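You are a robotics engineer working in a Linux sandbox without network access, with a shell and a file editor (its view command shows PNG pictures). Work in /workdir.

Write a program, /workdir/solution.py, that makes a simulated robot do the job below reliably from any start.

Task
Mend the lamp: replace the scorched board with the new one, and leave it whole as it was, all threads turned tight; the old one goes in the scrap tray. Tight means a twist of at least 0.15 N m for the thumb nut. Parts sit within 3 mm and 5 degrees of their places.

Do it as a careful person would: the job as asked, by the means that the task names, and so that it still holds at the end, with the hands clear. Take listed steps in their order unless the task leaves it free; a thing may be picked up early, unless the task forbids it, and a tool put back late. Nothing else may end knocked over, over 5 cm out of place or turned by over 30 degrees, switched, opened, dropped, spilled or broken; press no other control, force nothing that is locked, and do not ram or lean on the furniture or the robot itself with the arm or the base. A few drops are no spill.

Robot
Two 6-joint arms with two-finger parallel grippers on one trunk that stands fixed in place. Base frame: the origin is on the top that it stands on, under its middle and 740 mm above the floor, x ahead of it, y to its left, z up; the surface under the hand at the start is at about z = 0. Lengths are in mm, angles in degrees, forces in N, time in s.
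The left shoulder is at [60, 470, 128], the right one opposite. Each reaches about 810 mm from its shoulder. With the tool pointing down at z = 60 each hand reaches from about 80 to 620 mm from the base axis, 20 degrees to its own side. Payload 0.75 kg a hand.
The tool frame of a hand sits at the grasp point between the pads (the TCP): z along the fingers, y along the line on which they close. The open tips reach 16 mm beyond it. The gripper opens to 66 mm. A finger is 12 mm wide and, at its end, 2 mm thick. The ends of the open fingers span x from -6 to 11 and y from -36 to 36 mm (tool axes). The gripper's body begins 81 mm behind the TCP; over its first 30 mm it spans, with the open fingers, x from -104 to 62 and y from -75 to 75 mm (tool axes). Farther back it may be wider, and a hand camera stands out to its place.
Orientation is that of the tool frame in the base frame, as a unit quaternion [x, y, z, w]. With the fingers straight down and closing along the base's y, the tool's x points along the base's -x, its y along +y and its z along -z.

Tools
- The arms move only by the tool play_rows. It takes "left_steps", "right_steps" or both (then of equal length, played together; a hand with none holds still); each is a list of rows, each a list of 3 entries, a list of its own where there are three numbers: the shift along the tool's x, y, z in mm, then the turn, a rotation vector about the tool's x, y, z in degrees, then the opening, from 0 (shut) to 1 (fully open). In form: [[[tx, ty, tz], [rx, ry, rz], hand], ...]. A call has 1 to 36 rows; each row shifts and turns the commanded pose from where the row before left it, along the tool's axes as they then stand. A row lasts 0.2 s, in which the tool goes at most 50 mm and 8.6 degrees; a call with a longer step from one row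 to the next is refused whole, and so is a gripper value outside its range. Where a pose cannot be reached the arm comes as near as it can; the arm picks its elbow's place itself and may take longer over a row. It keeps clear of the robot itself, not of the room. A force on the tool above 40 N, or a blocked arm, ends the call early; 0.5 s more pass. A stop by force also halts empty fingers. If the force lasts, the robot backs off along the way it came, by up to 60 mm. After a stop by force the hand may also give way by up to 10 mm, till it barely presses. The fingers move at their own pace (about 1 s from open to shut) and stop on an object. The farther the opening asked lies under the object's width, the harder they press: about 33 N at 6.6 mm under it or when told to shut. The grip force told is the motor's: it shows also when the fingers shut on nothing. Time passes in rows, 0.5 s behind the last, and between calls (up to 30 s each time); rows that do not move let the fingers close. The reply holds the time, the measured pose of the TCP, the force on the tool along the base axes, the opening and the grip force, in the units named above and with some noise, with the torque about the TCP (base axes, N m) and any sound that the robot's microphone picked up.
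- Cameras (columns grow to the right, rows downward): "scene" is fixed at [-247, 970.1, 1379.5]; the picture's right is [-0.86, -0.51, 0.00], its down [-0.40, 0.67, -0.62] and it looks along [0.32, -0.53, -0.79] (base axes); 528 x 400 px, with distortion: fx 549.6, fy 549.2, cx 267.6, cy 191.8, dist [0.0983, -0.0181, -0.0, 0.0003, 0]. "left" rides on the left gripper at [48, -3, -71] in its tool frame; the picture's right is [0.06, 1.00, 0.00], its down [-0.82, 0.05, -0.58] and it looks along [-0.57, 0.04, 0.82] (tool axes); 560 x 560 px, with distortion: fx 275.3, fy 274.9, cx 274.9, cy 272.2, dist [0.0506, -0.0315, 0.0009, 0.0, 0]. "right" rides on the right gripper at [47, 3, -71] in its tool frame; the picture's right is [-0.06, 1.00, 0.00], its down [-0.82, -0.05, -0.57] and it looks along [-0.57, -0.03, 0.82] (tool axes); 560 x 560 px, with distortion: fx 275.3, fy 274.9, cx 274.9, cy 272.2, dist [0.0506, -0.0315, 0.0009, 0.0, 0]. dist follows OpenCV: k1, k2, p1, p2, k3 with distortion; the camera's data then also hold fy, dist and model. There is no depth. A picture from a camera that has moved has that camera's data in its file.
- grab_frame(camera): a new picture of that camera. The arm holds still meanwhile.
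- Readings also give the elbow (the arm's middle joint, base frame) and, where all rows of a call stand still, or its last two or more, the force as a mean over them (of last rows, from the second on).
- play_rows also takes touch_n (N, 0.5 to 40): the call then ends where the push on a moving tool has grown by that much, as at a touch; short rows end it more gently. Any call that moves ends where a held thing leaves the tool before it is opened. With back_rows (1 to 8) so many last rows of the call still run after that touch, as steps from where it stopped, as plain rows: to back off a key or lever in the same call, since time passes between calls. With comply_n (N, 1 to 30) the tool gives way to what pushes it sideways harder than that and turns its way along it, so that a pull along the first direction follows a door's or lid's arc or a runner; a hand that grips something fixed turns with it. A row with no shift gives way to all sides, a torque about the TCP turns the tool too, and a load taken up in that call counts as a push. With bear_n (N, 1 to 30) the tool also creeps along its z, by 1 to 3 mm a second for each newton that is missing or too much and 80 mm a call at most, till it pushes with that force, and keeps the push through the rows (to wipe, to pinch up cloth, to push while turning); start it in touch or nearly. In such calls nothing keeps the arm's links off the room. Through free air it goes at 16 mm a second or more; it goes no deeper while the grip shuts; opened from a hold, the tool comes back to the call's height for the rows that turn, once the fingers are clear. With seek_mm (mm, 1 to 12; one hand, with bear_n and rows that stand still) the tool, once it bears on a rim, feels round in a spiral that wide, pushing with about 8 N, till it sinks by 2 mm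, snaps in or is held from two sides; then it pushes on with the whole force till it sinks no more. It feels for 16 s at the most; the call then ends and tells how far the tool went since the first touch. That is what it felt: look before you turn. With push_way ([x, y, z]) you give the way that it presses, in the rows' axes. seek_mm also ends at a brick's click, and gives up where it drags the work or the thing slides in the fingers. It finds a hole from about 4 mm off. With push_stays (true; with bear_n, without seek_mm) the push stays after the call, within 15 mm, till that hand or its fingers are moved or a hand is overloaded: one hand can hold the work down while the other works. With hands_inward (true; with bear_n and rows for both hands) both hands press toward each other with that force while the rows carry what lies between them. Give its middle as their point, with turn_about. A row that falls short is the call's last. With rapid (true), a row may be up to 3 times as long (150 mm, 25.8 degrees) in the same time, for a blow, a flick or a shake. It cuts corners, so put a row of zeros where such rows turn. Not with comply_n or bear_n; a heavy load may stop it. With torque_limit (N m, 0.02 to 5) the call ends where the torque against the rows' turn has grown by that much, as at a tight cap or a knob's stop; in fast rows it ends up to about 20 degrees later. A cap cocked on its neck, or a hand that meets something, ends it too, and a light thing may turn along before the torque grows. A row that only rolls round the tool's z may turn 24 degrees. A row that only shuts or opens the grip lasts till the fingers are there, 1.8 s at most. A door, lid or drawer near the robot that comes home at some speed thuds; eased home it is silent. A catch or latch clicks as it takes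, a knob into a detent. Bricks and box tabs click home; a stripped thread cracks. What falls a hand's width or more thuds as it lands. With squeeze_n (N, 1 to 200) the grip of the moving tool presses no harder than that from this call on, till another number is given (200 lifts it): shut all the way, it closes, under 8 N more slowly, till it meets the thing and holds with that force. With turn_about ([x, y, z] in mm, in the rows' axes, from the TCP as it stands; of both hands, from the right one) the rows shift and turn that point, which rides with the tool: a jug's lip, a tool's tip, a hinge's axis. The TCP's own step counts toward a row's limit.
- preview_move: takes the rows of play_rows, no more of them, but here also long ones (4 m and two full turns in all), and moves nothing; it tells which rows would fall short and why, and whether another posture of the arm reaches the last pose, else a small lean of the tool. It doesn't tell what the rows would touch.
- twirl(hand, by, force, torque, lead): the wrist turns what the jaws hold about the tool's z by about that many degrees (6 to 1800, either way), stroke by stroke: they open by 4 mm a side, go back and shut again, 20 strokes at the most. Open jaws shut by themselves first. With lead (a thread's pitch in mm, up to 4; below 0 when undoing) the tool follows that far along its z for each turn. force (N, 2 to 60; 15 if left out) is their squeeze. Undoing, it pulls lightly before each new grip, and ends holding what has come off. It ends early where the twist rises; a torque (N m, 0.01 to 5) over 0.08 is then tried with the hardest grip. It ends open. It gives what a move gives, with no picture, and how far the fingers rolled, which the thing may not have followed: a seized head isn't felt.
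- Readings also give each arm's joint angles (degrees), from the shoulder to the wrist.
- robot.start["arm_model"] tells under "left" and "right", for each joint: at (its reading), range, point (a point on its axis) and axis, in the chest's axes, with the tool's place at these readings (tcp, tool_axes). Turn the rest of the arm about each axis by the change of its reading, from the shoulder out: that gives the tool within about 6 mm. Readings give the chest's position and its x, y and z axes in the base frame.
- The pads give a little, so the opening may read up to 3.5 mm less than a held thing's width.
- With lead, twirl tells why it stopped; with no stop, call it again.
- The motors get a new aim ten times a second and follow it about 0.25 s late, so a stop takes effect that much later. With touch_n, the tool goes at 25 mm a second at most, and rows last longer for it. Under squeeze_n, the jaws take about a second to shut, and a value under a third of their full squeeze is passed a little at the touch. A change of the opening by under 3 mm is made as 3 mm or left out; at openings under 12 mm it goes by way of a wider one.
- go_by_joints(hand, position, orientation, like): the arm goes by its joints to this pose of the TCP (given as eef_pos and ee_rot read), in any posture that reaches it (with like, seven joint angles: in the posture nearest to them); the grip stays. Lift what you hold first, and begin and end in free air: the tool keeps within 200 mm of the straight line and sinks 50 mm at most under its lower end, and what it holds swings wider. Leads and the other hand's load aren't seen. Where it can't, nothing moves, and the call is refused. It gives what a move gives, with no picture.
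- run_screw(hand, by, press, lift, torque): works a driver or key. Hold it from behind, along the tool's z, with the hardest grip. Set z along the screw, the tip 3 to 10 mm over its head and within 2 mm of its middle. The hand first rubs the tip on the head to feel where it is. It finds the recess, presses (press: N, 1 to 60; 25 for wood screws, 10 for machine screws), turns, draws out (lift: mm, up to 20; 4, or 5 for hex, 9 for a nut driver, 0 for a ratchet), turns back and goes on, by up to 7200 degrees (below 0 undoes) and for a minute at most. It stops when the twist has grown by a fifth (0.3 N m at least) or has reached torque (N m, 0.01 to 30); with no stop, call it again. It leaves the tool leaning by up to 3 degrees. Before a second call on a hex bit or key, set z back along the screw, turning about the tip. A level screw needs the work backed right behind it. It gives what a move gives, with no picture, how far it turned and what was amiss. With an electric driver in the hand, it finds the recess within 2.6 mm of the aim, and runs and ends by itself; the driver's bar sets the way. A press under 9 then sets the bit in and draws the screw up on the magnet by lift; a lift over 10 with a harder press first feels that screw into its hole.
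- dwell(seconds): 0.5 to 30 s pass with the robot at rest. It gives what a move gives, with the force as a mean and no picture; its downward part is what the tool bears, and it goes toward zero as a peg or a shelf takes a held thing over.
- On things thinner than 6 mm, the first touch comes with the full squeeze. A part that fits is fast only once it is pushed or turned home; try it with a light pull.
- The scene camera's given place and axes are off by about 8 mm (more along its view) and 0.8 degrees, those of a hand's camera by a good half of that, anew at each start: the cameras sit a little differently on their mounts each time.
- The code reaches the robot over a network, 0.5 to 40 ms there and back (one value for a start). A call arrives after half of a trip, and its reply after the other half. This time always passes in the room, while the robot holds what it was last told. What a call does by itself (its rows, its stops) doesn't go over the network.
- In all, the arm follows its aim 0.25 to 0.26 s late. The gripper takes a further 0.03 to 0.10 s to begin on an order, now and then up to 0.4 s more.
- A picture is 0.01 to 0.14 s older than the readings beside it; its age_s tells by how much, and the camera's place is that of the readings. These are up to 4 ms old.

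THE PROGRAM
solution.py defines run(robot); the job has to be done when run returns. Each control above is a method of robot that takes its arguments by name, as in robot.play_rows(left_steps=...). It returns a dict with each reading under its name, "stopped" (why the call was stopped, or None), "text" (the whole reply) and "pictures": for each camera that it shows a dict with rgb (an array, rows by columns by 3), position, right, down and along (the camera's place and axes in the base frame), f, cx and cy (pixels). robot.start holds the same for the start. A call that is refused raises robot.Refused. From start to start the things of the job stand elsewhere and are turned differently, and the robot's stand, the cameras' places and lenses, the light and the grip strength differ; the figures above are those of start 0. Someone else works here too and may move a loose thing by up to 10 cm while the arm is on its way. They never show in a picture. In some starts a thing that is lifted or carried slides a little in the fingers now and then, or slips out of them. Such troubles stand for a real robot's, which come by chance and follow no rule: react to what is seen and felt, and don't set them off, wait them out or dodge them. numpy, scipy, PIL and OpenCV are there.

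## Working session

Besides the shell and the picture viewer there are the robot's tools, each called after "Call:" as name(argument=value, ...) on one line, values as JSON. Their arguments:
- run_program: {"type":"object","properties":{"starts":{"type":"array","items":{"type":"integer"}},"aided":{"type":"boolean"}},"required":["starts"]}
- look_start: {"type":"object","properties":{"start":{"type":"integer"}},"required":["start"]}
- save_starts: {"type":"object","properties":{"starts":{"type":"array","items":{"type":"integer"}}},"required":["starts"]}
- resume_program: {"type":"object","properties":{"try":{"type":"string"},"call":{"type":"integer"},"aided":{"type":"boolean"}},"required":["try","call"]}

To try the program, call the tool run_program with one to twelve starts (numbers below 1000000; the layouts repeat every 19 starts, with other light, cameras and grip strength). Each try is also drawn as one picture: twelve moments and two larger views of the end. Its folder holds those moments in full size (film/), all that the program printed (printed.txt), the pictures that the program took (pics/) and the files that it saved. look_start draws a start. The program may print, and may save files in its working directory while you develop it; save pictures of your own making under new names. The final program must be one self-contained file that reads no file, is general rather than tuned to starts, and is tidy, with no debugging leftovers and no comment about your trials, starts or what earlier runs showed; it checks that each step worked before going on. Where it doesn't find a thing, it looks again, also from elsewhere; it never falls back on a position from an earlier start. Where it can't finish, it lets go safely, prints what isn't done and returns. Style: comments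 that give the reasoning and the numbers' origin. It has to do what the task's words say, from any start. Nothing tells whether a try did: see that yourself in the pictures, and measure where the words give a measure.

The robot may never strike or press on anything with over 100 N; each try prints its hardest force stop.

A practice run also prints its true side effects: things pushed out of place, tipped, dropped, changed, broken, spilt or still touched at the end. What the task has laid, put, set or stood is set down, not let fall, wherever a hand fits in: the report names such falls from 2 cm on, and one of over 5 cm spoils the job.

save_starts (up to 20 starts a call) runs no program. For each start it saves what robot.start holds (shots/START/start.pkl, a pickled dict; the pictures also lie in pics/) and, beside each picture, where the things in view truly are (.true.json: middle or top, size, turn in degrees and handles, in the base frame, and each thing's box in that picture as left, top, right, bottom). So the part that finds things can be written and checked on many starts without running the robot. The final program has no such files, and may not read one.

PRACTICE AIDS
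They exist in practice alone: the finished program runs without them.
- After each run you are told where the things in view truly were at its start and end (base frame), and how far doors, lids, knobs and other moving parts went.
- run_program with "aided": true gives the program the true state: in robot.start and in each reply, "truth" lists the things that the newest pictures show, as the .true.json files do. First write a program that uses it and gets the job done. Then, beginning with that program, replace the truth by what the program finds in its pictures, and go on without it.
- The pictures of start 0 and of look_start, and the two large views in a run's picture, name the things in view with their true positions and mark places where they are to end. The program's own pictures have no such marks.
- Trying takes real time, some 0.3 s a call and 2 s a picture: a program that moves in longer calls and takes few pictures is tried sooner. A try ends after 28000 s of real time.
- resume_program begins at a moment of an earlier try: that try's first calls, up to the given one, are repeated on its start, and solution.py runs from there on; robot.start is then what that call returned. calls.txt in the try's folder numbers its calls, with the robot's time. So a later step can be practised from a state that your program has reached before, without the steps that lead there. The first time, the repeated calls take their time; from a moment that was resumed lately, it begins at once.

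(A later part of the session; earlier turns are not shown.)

```bash
cd /workdir; cat src/c_parts.py src/d_arm.py
```

```text
# ---------------------------------------------------------------- the parts
# Each part's frame lies in the middle of its underside, x along its length. The sizes (mm) were
# measured in hand camera pictures. A box is its centre and its half sizes.

STUD_X, STUD_TOP, PIN_X, PIN_TOP, CASE_TOP = 103.0, 65.0, 56.0, 42.0, 32.0
CASE_BOX = ((0, 0, 16), (125, 40, 16))
BOARD_BOX = ((0, 0, 6), (70, 15, 6))
REFLECTOR_BOX = ((0, 0, 9), (115, 26, 9))
REFLECTOR_BARS = ([((0, y, 9), (115, 3.5, 9)) for y in (-22.5, 22.5)]
                  + [((x, 0, 9), (20.5, 26, 9)) for x in (-94.5, 94.5)])
FLANGE_BOX = ((0, 0, 2.5), (115, 26, 2.5))
DOME_BOX = ((0, 0, 9), (68, 25, 6))
NUT_BOX = ((0, 0, 8), (11, 11, 8))
TRAY_BOX = ((0, 0, 14), (100, 60, 14))
TRAY_FLOOR = 4.0


def oblong(half_x, half_y, z, sense, pitch=3.0):
    """The four edges of a level oblong."""
    return np.vstack([line((side * half_x, -half_y, z), (side * half_x, half_y, z), (side, 0, 0), sense, pitch / 2)
                      for side in (-1, 1)]
                     + [line((-half_x, side * half_y, z), (half_x, side * half_y, z), (0, side, 0), sense, pitch)
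                        for side in (-1, 1)])


def placed(edges, pose):
    rotation = pose[:3, :3].T
    return np.hstack([apply(pose, edges[:, :3]), edges[:, 3:6] @ rotation, edges[:, 6:9] @ rotation, edges[:, 9:]])


def unhidden(edges, eye, covers, margin=1.5, beyond=False):
    """Those edges that none of the covers, each a pose and its boxes, hides."""
    for pose, boxes in covers:
        for box in boxes:
            edges = edges[~crosses(apply(inv(pose), eye), apply(inv(pose), edges[:, :3]), box, margin, beyond)]
    return edges


def nut_edges(eye):
    return np.vstack([ring((0, 0, 16), 10.9, ANY, 32), ring((0, 0, 16), 3.27, ANY, 12)])


def board_edges(eye):
    """The coloured middle, the pale ends, their holes and the eight outer LEDs, which no board has burnt."""
    ends, led = oblong(70, 14.8, 12, ANY), oblong(2.5, 2.5, 13.3, (0.6, 0.4, 0), 4.0)
    return np.vstack([oblong(50, 14.8, 12, ANY), ends[abs(ends[:, 0]) > 52]]
                     + [ring((x, 0, 12), 3.25, DARK, 10) for x in (-PIN_X, PIN_X)]
                     + [placed(led, shift(x, y)) for x in (-42, -28, 28, 42) for y in (-7, 7)])


def reflector_edges(eye):
    """The white top face; its sides and the window's walls are always darker."""
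    return np.vstack([oblong(115, 26, 18, BRIGHT, 5.0), oblong(74, 19, 18, DARK, 5.0)])


def lens_edges(eye):
    """Flange and dome against their surroundings, and the upright strokes of ON AIR, which tell its ends apart."""
    flange = unhidden(outline(FLANGE_BOX, eye, RED), eye, [(np.eye(4), [DOME_BOX])], 0.0, True)
    dome = outline(DOME_BOX, eye, RED, 2.0)
    dome = unhidden(dome[dome[:, 2] > 8], eye, [(np.eye(4), [FLANGE_BOX])], 0.3, True)
    strokes = [line((x, -10, 15), (x, 10, 15), (side, 0, 0), PALE, 2.0)
               for x, side in ((-29.0, -1), (-9.9, 1), (25.7, -1), (30.4, 1), (34.7, -1))]
    return np.vstack([flange, dome, ring((-43.75, 0, 15), 11.5, PALE)] + strokes)


def case_edges(eye):
    edges = outline(CASE_BOX, eye, DARK, 3.0, 5.0)
    return np.vstack([edges[edges[:, 2] > 10], oblong(80, 20, CASE_TOP, BRIGHT, 5.0)])


def tray_edges(eye):
    """The rim where it stands against the table, without its round corners."""
    rim = oblong(100, 60, 28, YELLOW, 6.0)
    return rim[((abs(rim[:, 0]) < 86) | (abs(rim[:, 1]) < 46)) & (((eye - rim[:, :3]) * rim[:, 6:9]).sum(1) < 10)]


class Part:
    """A loose thing: its shape, and what it rests on or is held by (None: the table).

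    It is searched for as an oblong patch of some colour; period is the turn after which it is the same."""

    def __init__(self, name, boxes, edges, period, colour=is_other, patch=None):
        self.name, self.boxes, self.edges, self.period, self.colour = name, boxes, edges, period, colour
        self.size = np.max([np.abs(centre) + half for centre, half in boxes], 0) * [2, 2, 1]
        self.patch = patch or self.size[:2]
        self.on, self.local = None, None

    @property
    def pose(self):
        return self.local if self.on is None else self.on.pose @ self.local

    def put(self, pose, on=None):
        self.on, self.local = on, pose if on is None else inv(on.pose) @ pose


# A fingertip's corners in the tool's frame, and how its two visible long edges run back from
# them, per mm of z: fitted to hand camera pictures at several openings.
TIP_Z, TIP_NEAR, TIP_FAR, TIP_THICK = 16.0, 8.3, -1.55, 2.0
OUTER_RUN, INNER_RUN = np.array([0.199, 0.437, -1]), np.array([-0.366, 0.102, -1])


def finger_lines(width):
    """For the +y finger: near corner, far corner, and points far up its outer and inner edges."""
    near, far = np.array([TIP_NEAR, width / 2 - 0.13, TIP_Z]), np.array([TIP_FAR, width / 2 - 0.13, TIP_Z])
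    back = near + [0, TIP_THICK, 0]
    return near, far, back + np.outer(np.linspace(0, 45, 16), OUTER_RUN), far + np.outer(np.linspace(0, 75, 26), INNER_RUN)


def finger_edges(width):
    near, far, outer, inner = finger_lines(width)
    one = np.vstack([line(near - [1, 0, 0], far + [1, 0, 0], (0, -1, 0.3), DARK, 0.8),
                     line(outer[1], outer[10], (1, 0, 0), DARK, 1.5),
                     line(inner[1], inner[15], (0, -1, 0), DARK, 2.0)])
    return np.vstack([one, one * np.r_[[1, -1, 1] * 3, 1, 1, 1]])


def finger_mask(picture, mount, width):
    """The part of a hand camera's picture that the fingers may hide, with 4 pixels to spare."""
    mask = np.zeros(picture.rgb.shape[:2], np.uint8)
    near, _, outer, inner = finger_lines(width)
    for side in (-1, 1):
        tip, out, inside = (picture.pixel(apply(inv(mount), p * [1, side, 1])) for p in (near, outer, inner))
        wing = picture.centre[0] + side * picture.size[0]
        corners = [[wing, out[-1, 1]], [wing, 2 * picture.size[1]], [inside[-1, 0], 2 * picture.size[1]]]
        cv2.fillPoly(mask, [np.round(np.vstack([tip, out, corners, inside[::-1]])).astype(np.int32)], 1)
    return cv2.dilate(mask, np.ones((9, 9), np.uint8))


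# ---------------------------------------------------------------- the arms

OPEN = 66.0
TRAVEL_Z = 112.0  # of the TCP: a carried part then passes some 20 mm over the nuts on the lamp
# With the fingers down at TRAVEL_Z the arm is stretched at 577 mm from its shoulder. It sets the tool
# finely up to 550 mm, and from 200 mm on a long part in the hand swings clear of the arm's own foot.
NEAR, FAR, FARTHEST = 200.0, 550.0, 565.0
REAL_JOINTS = [0, 1, 3, 4, 5, 6]  # the third of the seven angles is always 0
JOINT_SETS = [np.array(chosen) for chosen in itertools.product((False, True), repeat=6)][1:]


class Arm:
    """One arm. Poses given to it are true poses; it keeps track of how they differ from its readings."""

    def __init__(self, robot, side):
        self.robot, self.side = robot, side
        model = robot.start["arm_model"][side]
        chest = np.array([0, 0, robot.start["chest position"][2]])
        self.zero = np.array(model["at"])[REAL_JOINTS]
        self.pivots = np.array(model["point"])[REAL_JOINTS] + chest
        self.axes = unit(np.array(model["axis"])[REAL_JOINTS])
        self.range = np.array(model["range"])[REAL_JOINTS]
        self.tool = frame(Rotation.from_matrix(np.array(model["tool_axes"]).T).as_matrix(), model["tcp"] + chest)
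        self.shoulder = self.pivots[1]
        self.offsets = np.zeros(6)  # true joint angles less those read
        self.trim = np.zeros(6)  # what the commands have lately lacked
        self.read(robot.start)
        self.command = self.joints.copy()  # what the motors were last told
        self.aim = self.joints.copy()  # where that was meant to bring the joints
        self.opening = 1.0
        self.mount = inv(self.forward(self.joints)) @ Picture(robot.start["pictures"][side]).pose
        self.mount_firmness = None
        self.calibrated = False

    def forward(self, joints, with_slopes=False):
        pose, pivots, axes = np.eye(4), [], []
        for pivot, axis, angle in zip(self.pivots, self.axes, np.radians(joints - self.zero)):
            pivots.append(apply(pose, pivot))
            axes.append(pose[:3, :3] @ axis)
            rotation = turn(axis * angle)
            pose = pose @ frame(rotation, pivot - rotation @ pivot)
        pose = pose @ self.tool
        if not with_slopes:
            return pose
        return pose, np.vstack([np.cross(axes, pose[:3, 3] - pivots).T, np.transpose(axes)]) * np.pi / 180

    def inverse(self, pose, joints):
        """Joint angles for a pose, starting from joints; a degree counts like 3.5 mm, as at the wrist."""
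        weights = np.array([1, 1, 1, 200, 200, 200.0])
        for _ in range(60):
            now, slopes = self.forward(joints, True)
            slopes = slopes * weights[:, None]
            step = np.linalg.solve(slopes.T @ slopes + 0.003 * np.eye(6), slopes.T @ (weights * gap(pose, now)))
            joints = joints + step * min(1.0, 15 / max(abs(step).max(), 1e-9))
            if abs(step).max() < 3e-3:
                break
        return joints

    def read(self, reply):
        """Take in a reply. Joints, place and turn are each rounded; weighed by that, together they tell more."""
        self.reply = reply
        told = frame(Rotation.from_quat(reply[self.side + "_ee_rot"]).as_matrix(), reply[self.side + "_eef_pos"])
        joints = np.array(reply[self.side + "_joint angles"], float)[REAL_JOINTS]
        pose, slopes = self.forward(joints, True)
        weights = 1 / np.r_[[0.1] * 3, [np.radians(0.05)] * 3]
        slopes = slopes * weights[:, None]
        self.joints = joints + np.linalg.solve(slopes.T @ slopes + np.eye(6) / 0.035 ** 2,
                                               slopes.T @ (weights * gap(told, pose)))
        self.width = reply[self.side + "_grip_width"]

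    @property
    def pose(self):
        return self.forward(self.joints + self.offsets)

    @property
    def aimed(self):
        return self.forward(self.aim + self.offsets)

    def out(self, pose):
        """How far pose lies from the shoulder, seen from above."""
        return float(np.hypot(*(pose[:2, 3] - self.shoulder[:2])))

    def post(self, out, bearing, z, pitch=0.0):
        """A pose at a bearing from straight ahead toward the robot's middle, the camera looking outward."""
        inward = -np.sign(self.shoulder[1])
        return flat(*self.shoulder[:2], inward * bearing) @ shift(out, 0, z) @ DOWN @ spin("y", -pitch)

    def solve(self, pose):
        """The readings at which the tool is truly at pose, with the elbow up and the wrist unflipped."""
        out = pose[:2, 3] - self.shoulder[:2]
        waist = np.degrees(np.arctan2(out[1], out[0])) * self.axes[0, 2]
        seed = np.array([waist, 5.0, 90.0, 0.0, 85.0, 0.0])
        seed[5] = np.degrees(rotvec(self.forward(seed)[:3, :3].T @ pose[:3, :3]) @ (self.tool[:3, :3].T @ self.axes[5]))
        joints = self.inverse(pose, seed) - self.offsets
        joints[5] = wrap(joints[5])
        return joints

    def handiest(self, poses, roll=0.0):
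        """Which of these poses of the tool has the wrist's roll nearest to roll."""
        return int(np.argmin([abs(self.solve(raised(pose, 70))[5] - roll) for pose in poses]))

    def order(self, joints, ways=0.0):
        """The command that holds the joints at these angles or, with ways of +-1, just moves them there.

        Shoulder and elbow sag, and each joint only follows once the command leads it by its friction.
        Both were measured by stepping the joints up and down at reaches of 280 to 530 mm."""
        out = self.out(self.forward(joints))
        sag = np.array([0, (out - 95) / 335, 0.45, 0, 0, 0])
        friction = np.array([0.13, out / 590, 0.43, 0.1, 0.2, 0.14])
        return joints - sag + self.trim + ways * friction

    def anchor(self):
        """Rows build on the commanded pose, which no reading tells; naming a pose outright makes it known."""
        self.trim, self.aim = np.zeros(6), self.joints.copy()
        command = self.order(self.joints)
        pose = self.forward(command)
        try:
            self.read(self.robot.go_by_joints(hand=self.side, position=pose[:3, 3].tolist(),
                                              orientation=Rotation.from_matrix(pose[:3, :3]).as_quat().tolist(),
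                                              like=np.insert(command, 2, 0).tolist()))
            self.command = command
        except self.robot.Refused:
            pass  # the command as reckoned so far has to do

    def play(self, commands, **options):
        """Send commands for the joints, one to a row. False if a limit among the options ended the call."""
        rows, waiting = [], list(commands)
        while waiting:
            step = untwist(inv(self.forward(self.command)) @ self.forward(waiting[0]))
            slide, swing = step[:3], np.degrees(step[3:])
            only_rolls = np.array_equal(waiting[0][:5], self.command[:5])
            if np.linalg.norm(slide) > 48 or np.linalg.norm(swing) > (23.5 if only_rolls else 8.4):
                waiting.insert(0, (self.command + waiting[0]) / 2)
                continue
            rows.append([slide.tolist(), swing.tolist(), float(self.opening)])
            self.command = waiting.pop(0)
        for first in range(0, len(rows), 36):
            self.read(self.robot.play_rows(**{self.side + "_steps": rows[first:first + 36]}, **options))
            if self.reply["stopped"]:
                self.command, self.aim = self.joints.copy(), self.joints.copy()
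                if not options:
                    raise Mishap(self.reply["stopped"])
                return False
        return True

    def follow(self, path, rest=0, **options):
        """Lead the joints along a list of angles, then rest for some rows."""
        ways = np.clip(np.diff([self.aim] + list(path), axis=0) / 0.02, -1, 1)
        commands = [self.order(joints, way) for joints, way in zip(path, ways)]
        self.aim = path[-1].copy()
        return self.play(commands + commands[-1:] * rest, **options)

    def move(self, pose, stride=30.0, rest=0, **options):
        """Go to pose in a straight line, easing in and out, at up to stride mm (a quarter of that in degrees) a row."""
        start, end = self.aim, self.solve(pose)
        ends = [self.forward(joints) for joints in (start, end)]
        length = max(np.linalg.norm(gap(*ends)[:3]), 4.0 * abs(end - start).max(), 4.0 * np.degrees(np.linalg.norm(gap(*ends)[3:])))
        count = int(np.ceil(length / stride)) + 1
        speed = np.minimum(1.0, np.minimum(np.arange(count) + 1.0, count - np.arange(count)) / 2)
        nearest = min(NEAR, self.out(ends[0]), self.out(ends[1]))
        path = []
        for share in np.cumsum(speed) / speed.sum():
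            joints = start + share * (end - start)
            place = ends[0][:3, 3] + share * (ends[1][:3, 3] - ends[0][:3, 3])
            out = place[:2] - self.shoulder[:2]
            place[:2] += unit(out) * max(0.0, nearest - np.linalg.norm(out))  # round the arm's own foot
            path.append(self.inverse(frame(self.forward(joints)[:3, :3], place), joints))
        return self.follow(path, rest, **options)

    def roll(self, to, rest=0, step=23.0, **options):
        """Turn the last joint alone to a reading."""
        path = np.tile(self.aim, (max(1, int(np.ceil(abs(to - self.aim[5]) / step))), 1))
        path[:, 5] = np.linspace(self.aim[5], to, len(path) + 1)[1:]
        commands = np.tile(self.order(self.aim), (len(path), 1))
        commands[:, 5] = path[:, 5]
        self.aim = path[-1]
        return self.play(list(commands) + [commands[-1]] * rest, **options)

    def rise(self):
        if self.aimed[2, 3] < TRAVEL_Z - 3:
            self.move(raised(self.aimed, TRAVEL_Z), 12)

    def travel(self, pose):
        """Go straight up, across above everything on the table, and straight down to pose."""
        self.rise()
        self.move(raised(pose, TRAVEL_Z), rest=1)
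        self.anchor()
        if pose[2, 3] < TRAVEL_Z:
            self.move(pose, 12, 1)

    def withdraw(self):
        self.rise()
        self.move(self.post(220, 0, 220), rest=1)

    def grip(self, width, rest=1, **options):
        self.opening = float(np.clip(width / OPEN, 0, 1))
        return self.follow([self.aim], rest, **options)

    def settle(self, pose, within=0.5, height=1.5, lever=100.0, tries=10):
        """Bring the tool to pose by the readings: within so many mm across and in height.

        A turn about the vertical counts by how it moves a point at lever. A joint that is moved lands
        with a scatter of 0.08 degrees, so each try moves only those joints that promise the least miss."""
        weights = np.array([1, 1, within / height, 60, 60, lever])
        for attempt in range(tries + 1):
            now, slopes = self.forward(self.joints + self.offsets, True)
            miss, slopes = weights * gap(pose, now), slopes * weights[:, None]
            if np.linalg.norm(miss) < within or attempt == tries:
                break
            plans = []
            for chosen in JOINT_SETS:
                step = np.zeros(6)
                step[chosen] = np.linalg.lstsq(slopes[:, chosen], miss, rcond=None)[0]
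                plans.append((np.sum((miss - slopes @ step) ** 2) + np.sum((0.08 * slopes[:, chosen]) ** 2), step))
            step = min(plans, key=lambda plan: plan[0])[1]
            shares = np.linspace(0, 1, 2 + int(np.linalg.norm(miss / weights) / 3))[1:]
            self.aim = self.joints + step
            commands = [self.order(self.joints + share * step, np.sign(step)) for share in shares]
            self.play(commands + commands[-1:])
            self.trim += 0.5 * np.clip(self.aim - self.joints, -0.4, 0.4)
        self.aim = self.joints.copy()

    def look(self):
        picture = Picture(self.robot.grab_frame(camera=self.side)["pictures"][self.side])
        picture.joints, picture.width, picture.hand = self.joints.copy(), self.width, self.pose
        picture.pose = picture.hand @ self.mount
        picture.hidden = finger_mask(picture, self.mount, self.width)
        return picture

    def find_mount(self):
        """Find where the camera sits on the hand, from the dark fingers at two openings against the table."""
        for bearing in (25, 0, 50):
            self.move(self.post(240, bearing, 250, -25))
            pictures = []
            for width in (24.0, OPEN):
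                self.grip(width, 2)
                pictures.append(self.look())
                pictures[-1].hidden[:] = 0
            sights = [(p, self.mount, lambda eye, w=p.width: finger_edges(w)) for p in pictures]
            fits = [fit_pose(sights, np.eye(4), (15, 15, 15, 0.5, 0.5, 0.5), (24, 16, 10, 6, 3, 2, 2),
                             shift(*(self.mount[:3, 2] * depth))) for depth in (-12, 0, 12)]
            best = max(fits, key=lambda fit: fit.count)
            if best.share > GOOD:
                self.mount, self.mount_firmness = inv(best.pose) @ self.mount, best.firmness
                return
        raise Mishap("the %s camera does not show the fingers" % self.side)

    def calibrate(self, views):
        """Find the joints' offsets and refine the camera's mount, from pictures of one thing that lies level.

        views: (picture, the thing's fit in it). Returns the thing's pose, or None if the views disagree."""
        radians = np.r_[1, 1, 1, [np.pi / 180] * 3]
        fingers = np.linalg.cholesky(self.mount_firmness + np.diag((np.r_[0.1, 0.1, 0.1, 2, 2, 2] / radians) ** 2)).T
        seen = [(picture.joints, inv(picture.pose) @ fit.pose, np.linalg.cholesky(fit.firmness + 1e-6 * np.eye(6)).T)
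                for picture, fit in views]
        guess = levelled(views[-1][1].pose, 0)

        def misses(x):
            # The offsets expected, in degrees: the readings are off mostly in the three light wrist joints.
            rows = [x[:6] / [1.0, 0.5, 0.7, 3, 2, 3], fingers @ (x[6:12] * radians)]
            for joints, in_camera, firm in seen:
                camera = self.forward(joints + x[:6]) @ twist(x[6:12] * radians) @ self.mount
                rows.append(0.7 * firm @ untwist(inv(camera @ in_camera) @ guess @ flat(*x[12:])))
            return np.concatenate(rows)

        result = least_squares(misses, np.r_[self.offsets, np.zeros(9)], loss="soft_l1", f_scale=2.0)
        print("cal", self.side, len(views), result.x.round(2), round(result.cost, 1))  #DBG
        if result.cost > 40 * len(views):
            return None
        self.offsets, self.mount = result.x[:6], twist(result.x[6:12] * radians) @ self.mount
        self.calibrated = True
        return guess @ flat(*result.x[12:])
```

```bash
cd /workdir; cat src/e_table.py
```

```text
# ---------------------------------------------------------------- the table

class Table:
    """A map of the table before the left arm: where it is bare, and where something tall may stand."""

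    STEP, MIDDLE, HALF = 5.0, shift(350, 200), (450, 650)

    def __init__(self, pictures, parts):
        self.bare = False
        for picture in pictures:
            rgb, known, self.points = from_above(picture, self.MIDDLE, self.HALF, self.STEP)
            sight = self.points - picture.pose[:3, 3]
            steep = np.linalg.norm(sight[..., :2], axis=-1) < 1.7 * abs(sight[..., 2])
            self.bare = self.bare | (known & steep & is_table(rgb))
        # Table lies under the parts too, and in the strips that they hide.
        for part in parts:
            self.bare |= self.under(part.pose, part.size, 30)
        # What is not bare and wider than the tray with its shadow (or has not been seen) counts as tall.
        # So do the robot's trunk and the feet of its arms.
        tall = cv2.morphologyEx((~self.bare).astype(np.uint8), cv2.MORPH_OPEN, np.ones((35, 35), np.uint8)) > 0
        for y, radius in ((0, 70), (470, 80), (-470, 80)):
            tall |= np.linalg.norm(self.points[..., :2] - (60 * (y != 0), y), axis=-1) < radius
        self.bare &= ~tall
        self.headroom = self.distance(~tall)

    def under(self, pose, size, margin=0.0):
        return (abs(apply(inv(pose), self.points)[..., :2]) < np.array(size[:2]) / 2 + margin).all(-1)

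    def distance(self, free):
        return cv2.distanceTransform(np.pad(free, 1).astype(np.uint8), cv2.DIST_L2, 5)[1:-1, 1:-1] * self.STEP

    def room(self, parts):
        """How far each point lies from anything but bare table, with these parts on it."""
        free = self.bare.copy()
        for part in parts:
            free &= ~self.under(part.pose, part.size, 2)
        return self.distance(free)

    def at(self, field, points):
        cell = np.round((points[..., :2] - self.points[0, 0, :2]) / self.STEP).astype(int)
        return field[np.clip(cell[..., 1], 0, field.shape[0] - 1), np.clip(cell[..., 0], 0, field.shape[1] - 1)]

    def place_for(self, part, others, arms, near):
        """A bare place for the part that these arms reach: roomy, close to near, and little turned."""
        room, points = self.room(others), self.points[::2, ::2].reshape(-1, 3)
        for arm in arms:
            out = np.linalg.norm(points[:, :2] - arm.shoulder[:2], axis=1)
            points = points[(out > NEAR + 30) & (out < FAR - 5)]
        # The hand is 130 mm in radius, but only from 100 mm up, and a stand-up card leans away from its foot.
        way = part.pose[:3, 3] + np.linspace(0, 1, 20)[:, None, None] * (points - part.pose[:3, 3])
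        headroom = self.at(self.headroom, way)
        points = points[(headroom[-1] > 85) & (headroom.min(0) > np.minimum(100, headroom[[0, -1]].min(0) - 10))]
        best = (-np.inf, None)
        for angle in range(-90, 90, 15) if len(points) else ():
            turned = flat(0, 0, yaw_of(part.pose) + angle)
            spine = np.outer(np.linspace(-0.5, 0.5, 13) * (part.size[0] - part.size[1] / 2), turned[:3, 0])
            margin = self.at(room, points[:, None] + spine).min(1) - part.size[1] / 2
            merit = np.minimum(margin, 55) - 0.05 * np.linalg.norm(points[:, :2] - near[:2, 3], axis=1) - 0.05 * abs(angle)
            merit[margin < 24] = -np.inf  # the open fingers stand 20 mm out at the height of the lamp
            if merit.max() > best[0]:
                best = (merit.max(), shift(*points[np.argmax(merit)]) @ turned)
        if best[1] is None:
            raise Mishap("no bare place for the " + part.name)
        return best[1]

    def lets_slide(self, room, start, end):
        """Whether the case can slide from start to end and keep 10 mm from everything."""
        motion = untwist(inv(start) @ end)
        rim = oblong(125, 40, 0, ANY, 15.0)[:, :3]
        return all(self.at(room, apply(start @ twist(share * motion), rim)).min() > 10 for share in np.linspace(0.1, 1, 10))
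```

```bash
cd /workdir; sed -n 1,260p src/f_job.py
```

```text
# ---------------------------------------------------------------- the job

GRIP_Z = 18.0  # of the TCP over a part's underside: the fingertips then end 2 mm above what it lies on
NUT_HOME, NUT_LOOSE = 55.0, 61.0  # a nut's underside when tight, and on the stud's unthreaded end
STROKE = 160.0  # the wrist rolls 175 degrees either way; on the left arm a rising angle undoes a nut

# How far a part may lie off its expected pose: mm along and degrees about its own axes.
LEVEL, ON_THREAD, ASKEW = (4, 4, 1.5, 0.15, 0.15, 3), (4, 4, 3, 0.1, 0.1, 0.1), (10, 10, 10, 4, 4, 4)
IN_FINGERS = (4, 1, 3, 1, 5, 1)  # the pads leave it free to slide and to turn between them
WIDE = (16, 10, 6, 3, 2, 2)

# Hand poses (see Arm.post) from which the camera covers the arm's part of the table, over all that stands there.
SURVEY = ((370, 45, 340, 20), (370, 70, 340, 20), (200, 85, 320, 0),
          (200, 40, 320, 0), (200, -10, 320, 0), (370, 5, 340, 20))


class Job:
    def __init__(self, robot):
        self.left, self.right = Arm(robot, "left"), Arm(robot, "right")
        self.case = Part("lamp case", [CASE_BOX], case_edges, 360)
        self.old = Part("scorched board", [BOARD_BOX], board_edges, 180)
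        self.new = Part("new board", [BOARD_BOX], board_edges, 180, is_green, (100, 30))
        self.reflector = Part("reflector", REFLECTOR_BARS, reflector_edges, 180)
        self.lens = Part("lens", [FLANGE_BOX, DOME_BOX], lens_edges, 360, is_red)
        self.nuts = [Part(name, [NUT_BOX], nut_edges, 15) for name in ("first nut", "second nut")]
        self.tray = Part("scrap tray", [TRAY_BOX], tray_edges, 180, is_yellow)
        self.parts = [self.case, self.old, self.new, self.reflector, self.lens, self.tray] + self.nuts
        self.seats = {self.old: shift(z=CASE_TOP), self.reflector: shift(z=CASE_TOP), self.lens: shift(z=50),
                      self.nuts[0]: shift(-STUD_X, 0, NUT_HOME), self.nuts[1]: shift(STUD_X, 0, NUT_HOME)}
        for part, seat in self.seats.items():
            part.on, part.local = self.case, seat
        self.seats[self.new] = self.seats[self.old]
        self.table = None
        self.slides = []  # how the lamp was brought within reach

    # ------------------------------------------------------------ seeing

    def known(self):
        return [part for part in self.parts if part.local is not None and (part.on is not self.case or self.case.local is not None)]

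    def lying(self, but=None):
        return [part for part in self.known() if part.on is None and part is not but]

    def fit(self, picture, part, guess, sigma, reaches=(10, 6, 3, 2, 2), alone=False):
        """Fit a part with (unless alone) all that sits on it, leaving out the edges that other parts hide."""
        poses = {other: inv(guess) @ other.pose for other in self.known()}
        poses.update({other: other.local for other in self.parts if other.on is part})
        poses[part] = np.eye(4)

        def edges(eye):
            rows = []
            for one, at in poses.items():
                if one is part or (one.on is part and not alone):
                    covers = [(inv(at) @ pose, other.boxes) for other, pose in poses.items()
                              if other is not one and (guess @ pose)[2, 3] > (guess @ at)[2, 3] - 1]
                    own_eye = apply(inv(at), eye)
                    rows.append(placed(unhidden(one.edges(own_eye), own_eye, covers), at))
            return np.vstack(rows)

        return fit_pose([(picture, picture.pose, edges)], guess, sigma, reaches)

    def see(self, picture, part):
        """Bring a resting part's pose up to date. False if the picture does not show it near there."""
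        threaded = part in self.nuts and part.on is self.case
        fit = self.fit(picture, part, part.pose, ON_THREAD if threaded else LEVEL)
        if fit.share < GOOD:
            return False
        if part is self.case:  # what sits on it has 0.75 mm of play, so its own edges have the last word
            fit = self.fit(picture, part, fit.pose, (0.5, 0.5, 0.1, 0.1, 0.1, 0.2), (2, 2), alone=True)
        part.put(levelled(fit.pose, fit.pose[2, 3]), part.on)
        return True

    def spot(self, picture, part, around, span, sigma=LEVEL):
        """Search a picture for a part on the table within span of around: first by colour, then by its edges."""
        mark = self.lens if part is self.case and self.lens.on is part else part
        top = mark.size[2] - 4 + (mark.local[2, 3] if mark is not part else 0)
        step = float(np.clip(mark.patch[1] / 10, 2, 4))
        guess, score = find_slab(picture, mark.colour, mark.patch, shift(*around[:2, 3], top), span,
                                 range(0, min(180, part.period), 5), step)
        if score < 0.3:
            return Fit(around)
        # Only the lens tells its ends apart. The colour leaves a part's place uncertain lengthwise when an end is hidden.
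        guess = flat(*guess[:2, 3], yaw_of(around) + wrap(yaw_of(guess) - yaw_of(around), 180))
        fits = [self.fit(picture, part, guess @ flat(along * mark.size[0], 0, angle), sigma, WIDE)
                for angle in ((0, 180) if mark is self.lens else (0,)) for along in (0, -0.06, 0.06)]
        return max(fits, key=lambda fit: fit.count * fit.share)

    def view(self, arm, place, height, angle, lean=0.0):
        """A picture of place from height, turned by angle from the arm's outward direction."""
        out = place[:2, 3] - arm.shoulder[:2]
        lean += np.clip((arm.out(place) - 380) / 9, 0, 28)  # leaning back brings a far place within reach
        pose = (flat(*place[:2, 3], np.degrees(np.arctan2(out[1], out[0])), 40) @ spin("y", -lean) @ spin("z", angle)
                @ shift(30 - 0.27 * height, 0, height - 40) @ DOWN)  # 15 degrees ahead of the camera is clear of the fingers
        arm.rise()
        arm.move(pose, rest=1)
        return arm.look()

    def sweep(self, arm):
        """Pictures of the arm's part of the table, one after the other."""
        arm.rise()
        for post in SURVEY:
            arm.move(arm.post(*post), rest=1)
            yield arm.look()

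    def spot_anywhere(self, pictures, part, sigma=LEVEL):
        fits = [self.spot(picture, part, picture.hand, 400, sigma) for picture in pictures]
        return max(fits, key=lambda fit: fit.count * (fit.share > GOOD))

    def search(self, arm, part):
        """Find a part that is not where it was: from above its last place, from two sides, then everywhere."""
        for angle in (0, 70, -70) if part.local is not None else ():
            fit = self.spot(self.view(arm, part.pose, 270, angle), part, part.pose, 160)
            if fit.share > GOOD:
                break
        else:
            fit = self.spot_anywhere(list(self.sweep(arm)), part)
        if fit.share < GOOD:
            raise Mishap("the %s is not to be seen" % part.name)
        part.put(levelled(fit.pose, 0))

    def find(self, arm, part, hover):
        """Bring the hand to hover(), a pose that depends on the part's, with the part in sight."""
        for _ in range(4):
            before = part.pose
            arm.travel(hover())
            if not self.see(arm.look(), part):
                self.search(arm, self.case if part.on is self.case else part)
            elif apart(before, part.pose) < 8:
                return
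        raise Mishap("the %s is not where it should be" % part.name)

    def sight_past(self, arm, part, pose, ahead, aside, above):
        """A load hides what is under it, so the part that it goes to is sighted from beside the hand's pose there."""
        hover = min((pose @ DOWN @ shift(ahead, y, above) @ DOWN for y in (-aside, aside)), key=arm.out)
        hover = inv(part.pose) @ hover
        self.find(arm, part, lambda: part.pose @ hover)

    def calibrate(self, arm, part):
        """Look at a part from five sides, and learn from that where the hand truly is. Returns the pictures."""
        pictures, views = [], []
        for along, height, angle, lean in ((0, 230, 0, 0), (-40, 180, 80, 0), (40, 190, -80, 0),
                                           (40, 170, 35, 8), (-40, 160, -35, -5)):
            pictures.append(self.view(arm, part.pose @ shift(along), height, angle, lean))
            fit = self.spot(pictures[-1], part, part.pose, 130, ASKEW)
            if fit.share > GOOD:
                views.append((pictures[-1], fit))
                part.put(levelled(fit.pose, 0))
        pose = arm.calibrate(views) if len(views) >= 4 else None
        if pose is None:
            raise Mishap("the views of the %s do not agree" % part.name)
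        part.put(pose)
        return pictures

    def get_ready(self, arm, part):
        """Find a part with an arm that is not yet calibrated, and calibrate the arm on it."""
        if arm.mount_firmness is None:
            arm.find_mount()
        pictures = list(self.sweep(arm))
        fit = self.spot_anywhere(pictures, part, ASKEW)
        if fit.share < GOOD:
            raise Mishap("the %s is not to be seen" % part.name)
        part.put(levelled(fit.pose, 0))
        pictures += self.calibrate(arm, part)
        for picture in pictures:
            picture.hand = arm.forward(picture.joints + arm.offsets)
            picture.pose = picture.hand @ arm.mount
        return pictures

    def survey(self):
        for arm in (self.right, self.left):
            arm.anchor()
            arm.withdraw()
        pictures = self.get_ready(self.left, self.case)
        for part in (self.new, self.tray):
            fit = self.spot_anywhere(pictures[:len(SURVEY)], part)
            if fit.share > GOOD:
                part.put(levelled(fit.pose, 0))
        if self.new.local is None:
            self.search(self.left, self.new)
        self.table = Table(pictures, [self.case, self.new])

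    def hand_over(self, arm):
        """Make way for an arm; the right one learns its offsets at the tray, which stands on its side."""
        (self.left if arm is self.right else self.right).withdraw()
        if not arm.calibrated:
            self.get_ready(arm, self.tray)

    # ------------------------------------------------------------ gripping and setting down

    def shut_on(self, arm, name, width):
        """The pads give by up to 3.5 mm."""
        arm.grip(0)
        if not width - 4 < arm.width < width + 1.5:
            arm.grip(width + 16)
            raise Mishap("the fingers missed the " + name)

    def check_load(self, arm, part):
        """See how the part sits in the fingers now, for it may have slid. Returns the picture."""
        picture = arm.look()
        if arm.width < part.size[1] - 5:
            raise Mishap("the %s has left the fingers" % part.name)
        for reaches in ((6, 3, 2, 2), (24,) + WIDE):
            fit = self.fit(picture, part, part.pose, IN_FINGERS, reaches)
            if fit.share > GOOD:
                part.put(fit.pose, arm)
                return picture
        raise Mishap("the %s is not to be seen in the fingers" % part.name)

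    def approach(self, arm, part, roll=0.0):
        """Bring the open fingers round a part's middle. Returns the hand's pose in the part's frame."""
        grips = [spin("z", angle) @ shift(z=GRIP_Z) @ DOWN for angle in range(0, 360, min(part.period, 180))]
        grip = grips[arm.handiest([part.pose @ grip for grip in grips], roll)]
        arm.rise()
        arm.grip(part.size[1] + 18, 0)
        self.find(arm, part, lambda: shift(z=50) @ part.pose @ grip)
        arm.move(part.pose @ grip, 10, 1)
        if not self.see(arm.look(), part):
            raise Mishap("the %s is not between the fingers" % part.name)
        return grip

    def hold(self, arm, part):
        """Pick the part up, unless it is in the hand already."""
        if part.on is arm:
            return
        grip = self.approach(arm, part)
        arm.settle(part.pose @ grip, 0.7, 1.0, part.size[0] / 2, 4)
        self.shut_on(arm, part.name, part.size[1])
        was_on, start = part.on, arm.pose
        part.put(part.pose, arm)
        if was_on is self.case:  # slowly, and only if the light case stays behind
            arm.move(shift(z=12) @ start, 3, 1)
            picture = arm.look()
            stayed, came = (self.fit(picture, self.case, shift(z=z) @ self.case.pose, (2, 2, 1, 1, 2, 1), (4, 2, 2), True)
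                            for z in (0, arm.pose[2, 3] - start[2, 3]))
            if came.share > GOOD and came.count > 1.5 * stayed.count:
                arm.move(start, 3, 1)
                arm.grip(part.size[1] + 18)
                part.put(part.pose, self.case)
                raise Mishap("the %s does not come off" % part.name)
        arm.move(shift(z=40) @ start, 6, 1)
        self.check_load(arm, part)

    def lower(self, arm, part, place, heights, stride):
        """Lower the held part to these heights over place, and see at each that nothing holds either end up."""
        for height in heights:
            arm.move(shift(z=height) @ place @ inv(part.local), stride, 1)
            self.check_load(arm, part)
            ends = apply(part.pose, np.outer([-0.4, 0.4], [part.size[0], 0, 0]))
            print("lower", part.name, height, ends[:, 2] - place[2, 3], gap(shift(z=max(height, 0)) @ place, part.pose) * D)  #DBG
            if ends[:, 2].max() - place[2, 3] > max(height, 0) + 2.6:
                return False
        return True

    def let_go(self, arm, part, on=None):
        pose = part.pose
        arm.grip(part.size[1] + 16)
        part.put(pose, on)
        arm.move(shift(z=45) @ arm.aimed, 8, 1)
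```

```bash
cd /workdir; sed -n 260,520p src/f_job.py
```

```text
        arm.move(shift(z=45) @ arm.aimed, 8, 1)

    def set_down(self, arm, part, place, on=None):
        """Set the held part down on a level place, pressing on by 1.5 mm so that it is sure to rest."""
        places = [place @ spin("z", angle) for angle in range(0, 360, min(part.period, 180))]
        place = places[arm.handiest([place @ inv(part.local) for place in places])]
        arm.travel(shift(z=30) @ place @ inv(part.local))
        self.check_load(arm, part)
        if not self.lower(arm, part, place, (6, -1.5), 4):
            self.table.bare &= ~self.table.under(place, part.size, 20)
            raise Mishap("something lies under the " + part.name)
        self.let_go(arm, part)
        part.put(place, on)
        self.see(arm.look(), part)

    def lay_aside(self, part):
        """Take a part off the lamp and lay it on the left arm's own side, where it is in nobody's way."""
        self.hold(self.left, part)
        self.set_down(self.left, part, self.table.place_for(part, self.lying(), [self.left], self.left.post(340, 20, 0)))

    def seat(self, part, seat, tips):
        """Put a part over the pins or studs that end at the height tips, down to seat in the case's frame."""
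        arm, case = self.left, self.case
        self.hold(arm, part)
        seats = [seat @ spin("z", angle) for angle in range(0, 360, part.period)]
        seat = seats[arm.handiest([case.pose @ seat @ inv(part.local) for seat in seats])]
        depth = tips - seat[2, 3]

        def over(height):
            return case.pose @ seat @ shift(z=height) @ inv(part.local)

        if part in self.nuts:
            self.sight_past(arm, case, over(0), 14, 0, 31)
        else:
            self.sight_past(arm, case, over(0), -77, 75, TRAVEL_Z - GRIP_Z - seat[2, 3])
        self.check_load(arm, part)
        arm.travel(over(depth + 4))
        self.see(self.check_load(arm, part), case)
        arm.settle(over(depth + 3), 0.45, 1.0, 0.45 * part.size[0])
        if not self.lower(arm, part, case.pose @ seat, (depth - 6, -1.5) if depth > 8 else (-1.5,), 2):
            raise Mishap("the %s does not go on" % part.name)
        self.let_go(arm, part, case)
        part.local = seat
        picture = arm.look()
        if not (self.see(picture, case) and self.see(picture, part) and apart(part.local, seat) < 2.5):
            raise Mishap("the %s does not sit in its place" % part.name)

    # ------------------------------------------------------------ the nuts

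    def regrip(self, nut, roll, ahead=0.0):
        """Open, roll the wrist back, and shut on the nut again where the camera now shows it.

        The pads' middle lies 2 mm off the wrist's axis; gripped there (ahead), the nut bears a harder twist."""
        arm = self.left
        arm.grip(34)
        arm.roll(roll)
        nut.put(flat(*nut.pose[:2, 3], yaw_of(arm.pose) + 180, nut.pose[2, 3]), self.case)
        if not self.see(arm.look(), nut):
            raise Mishap("the %s is not between the fingers" % nut.name)
        arm.settle(nut.pose @ shift(ahead, 0, GRIP_Z) @ DOWN, 0.9, 1.5, 5, 3)
        self.shut_on(arm, nut.name, 22)
        print("regrip", round(nut.pose[2, 3], 1), arm.width, gap(nut.pose @ shift(0, 0, GRIP_Z) @ DOWN, arm.pose)[:3])  #DBG

    def take_off(self, nut):
        """The thread holds for 6 to 7 turns of 1 mm; eight strokes after the first jerk make 7.2."""
        arm = self.left
        if nut.on is self.case:
            self.bring_within_reach()
            self.approach(arm, nut)
            self.regrip(nut, 0, 2.0)
            arm.roll(40, step=7)
            for stroke in range(14):
                self.regrip(nut, -STROKE)
                if stroke >= 8 and nut.pose[2, 3] > NUT_LOOSE - 2:
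                    break
                arm.roll(STROKE)
            else:
                raise Mishap("the %s does not rise" % nut.name)
            arm.grip(34)
        self.lay_aside(nut)

    def is_tight(self, nut):
        """Turn on in small steps and read the twist that the nut bears.

        Once home it stiffens by about 0.017 N m a degree, and the wrist's friction adds up to 0.07 N m to the
        reading. So 0.26 read is well over the 0.15 asked; so is 0.18 three times running, when the pads slip."""
        arm = self.left
        self.regrip(nut, arm.joints[5] if arm.joints[5] > -100 else 0, 2.0)
        twists = []
        for _ in range(12):
            arm.roll(arm.aim[5] - 3, rest=4)
            twists.append(arm.reply["left_wrist_torque"][2])
            print("   tw", twists[-1], "lag", round(arm.joints[5] - arm.command[5], 2), "at", round(arm.joints[5], 1), arm.width, arm.reply["left_ft_force"])  #DBG
            if twists[-1] >= 0.26 or min(twists[-3:] + [0] * (len(twists) < 3)) >= 0.18:
                break
        print("twists", twists, arm.width)  #DBG
        return twists[-1] >= 0.18

    def put_on(self, nut):
        arm, seat = self.left, self.seats[nut]
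        if nut.on is not self.case:
            self.seat(nut, raised(seat, NUT_LOOSE), STUD_TOP)
        self.approach(arm, nut)
        for stroke in range(16):
            self.regrip(nut, STROKE)
            height = nut.pose[2, 3] - NUT_HOME
            if height > 4.5:  # a light push lets the thread catch
                arm.move(shift(z=-1.5) @ arm.aimed)
            # A stop comes 0.25 s late, so the last turn, the sixth or seventh, goes slowly.
            if not arm.roll(-STROKE, step=23 if stroke < 6 and height > 1.2 else 7, torque_limit=0.15):
                arm.grip(34)
                arm.anchor()
                if self.is_tight(nut):
                    break
        else:
            raise Mishap("the %s does not get tight" % nut.name)
        arm.grip(34)
        arm.rise()
        if nut.pose[2, 3] > NUT_HOME + 2:
            raise Mishap("the %s binds before it is home" % nut.name)
        nut.local = seat

    # ------------------------------------------------------------ the lamp as a whole

    def stud_reach(self, pose):
        return [self.left.out(pose @ shift(x)) for x in (-STUD_X, STUD_X)]

    def slide(self, arm, along, motion):
        """Take the closed lamp by lens and reflector, along mm from its middle, and slide it over the table."""
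        self.hand_over(arm)
        grips = [shift(along, 0, 55) @ spin("z", angle) @ DOWN for angle in (0, 180)]
        grip = grips[arm.handiest([self.case.pose @ grip for grip in grips])]
        arm.grip(OPEN, 0)
        self.find(arm, self.case, lambda: shift(z=55) @ self.case.pose @ grip)
        arm.move(self.case.pose @ grip, 10, 1)
        self.shut_on(arm, "lamp", 52)
        try:
            arm.move(self.case.pose @ motion @ grip, 8, 2)
        finally:
            self.case.put(levelled(arm.pose @ inv(grip), 0))
            arm.grip(OPEN)
        arm.rise()
        self.hand_over(self.left)

    def bring_within_reach(self):
        """Slide the lamp, by as little as will do, to where the left hand works well at both studs."""
        lamp = self.case.pose
        if NEAR < min(self.stud_reach(lamp)) and max(self.stud_reach(lamp)) < FAR:
            return
        places = [shift(x, y) @ lamp @ spin("z", angle) for x in range(-200, 201, 10) for y in range(-200, 201, 10)
                  for angle in range(-30, 31, 10)]
        places = [p for p in places if NEAR + 20 < min(self.stud_reach(p)) and max(self.stud_reach(p)) < FAR - 15]
        places.sort(key=lambda p: apart(p, lamp) + 1.5 * abs(wrap(yaw_of(p) - yaw_of(lamp))))
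        room = self.table.room(self.lying(self.case))
        for arm, place, along in itertools.product((self.left, self.right), places, (0, -45, 45)):
            if (all(NEAR < arm.out(p @ shift(along)) < FARTHEST for p in (lamp, place))
                    and self.table.lets_slide(room, lamp, place)):
                print("slide", arm.side, along, untwist(lamp) * D, untwist(place) * D)  #DBG
                self.slide(arm, along, inv(lamp) @ place)
                self.slides.append((arm, along, inv(lamp) @ place))
                self.calibrate(self.left, self.case)
                return self.bring_within_reach() if len(self.slides) < 4 else None
        raise Mishap("the lamp cannot be brought within reach")

    def slide_back(self):
        while self.slides:
            arm, along, motion = self.slides[-1]
            self.slide(arm, along, inv(motion))
            self.slides.pop()

    def scrap(self):
        """Lay the old board in the tray: by the left hand if that reaches it, else by way of the table."""
        arm, old, tray = self.left, self.old, self.tray
        if tray.local is None or self.right.calibrated or arm.out(tray.pose) > FAR - 10:
            if old.on is not self.right and (old.on is not None or self.right.out(old.pose) > FARTHEST):
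                self.hand_over(arm)
                self.hold(arm, old)
                self.set_down(arm, old, self.table.place_for(old, self.lying(), [arm, self.right], shift(250)))
            arm = self.right
        if old.on is not arm:
            self.hand_over(arm)
        self.hold(arm, old)
        places = [spin("z", angle) @ shift(z=TRAY_FLOOR) for angle in (0, 180)]
        place = places[arm.handiest([tray.pose @ place @ inv(old.local) for place in places])]
        self.sight_past(arm, tray, tray.pose @ place @ inv(old.local), -70, 60, 110)
        self.set_down(arm, old, tray.pose @ place, tray)
        self.hand_over(self.left)

    def finish(self):
        self.left.grip(OPEN)
        if not self.see(self.view(self.left, self.case.pose, 200, 0), self.case):
            self.search(self.left, self.case)
        self.left.withdraw()

    # ------------------------------------------------------------ the order of work

    def steps(self):
        first, second = self.nuts
        return [("find the lamp and the new board", self.survey),
                ("take off the first nut", lambda: self.take_off(first)),
                ("take off the second nut", lambda: self.take_off(second)),
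                ("take off the lens", lambda: self.lay_aside(self.lens)),
                ("take off the reflector", lambda: self.lay_aside(self.reflector)),
                ("lay the scorched board in the scrap tray", self.scrap),
                ("fit the new board", lambda: self.seat(self.new, self.seats[self.new], PIN_TOP)),
                ("put back the reflector", lambda: self.seat(self.reflector, self.seats[self.reflector], STUD_TOP)),
                ("put back the lens", lambda: self.seat(self.lens, self.seats[self.lens], STUD_TOP)),
                ("turn the first nut tight", lambda: self.put_on(first)),
                ("turn the second nut tight", lambda: self.put_on(second)),
                ("slide the lamp back to its place", self.slide_back),
                ("look the lamp over", self.finish)]

    def recover(self):
        """After a mishap: note what has left the fingers, and lift the hands clear."""
        for arm in (self.left, self.right):
            load = [part for part in self.parts if part.on is arm]
            if load and arm.width < load[0].size[1] - 5:
                load.pop().put(levelled(arm.pose, 0))
            try:
                if not load:
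                    arm.grip(max(arm.width + 12, 34))
                arm.rise()
            except Mishap:
                pass  # the next try begins by rising too
            arm.anchor()

    def give_up(self):
        for arm in (self.left, self.right):
            for part in [part for part in self.parts if part.on is arm]:
                self.set_down(arm, part, self.table.place_for(part, self.lying(), [arm], arm.pose))
            arm.withdraw()


def run(robot):
    job = Job(robot)
    steps = job.steps()
    mishaps = 0
    while steps and mishaps < 6:
        name, step = steps[0]
        try:
            step()
            steps, mishaps = steps[1:], 0
        except (Mishap, robot.Refused) as mishap:
            print("Could not %s: %s." % (name, mishap))
            mishaps += 1
            job.recover()
    if steps:
        job.give_up()
        print("Not done: " + "; ".join(name for name, _ in steps) + ".")
    else:
        print("The lamp is mended.")
```

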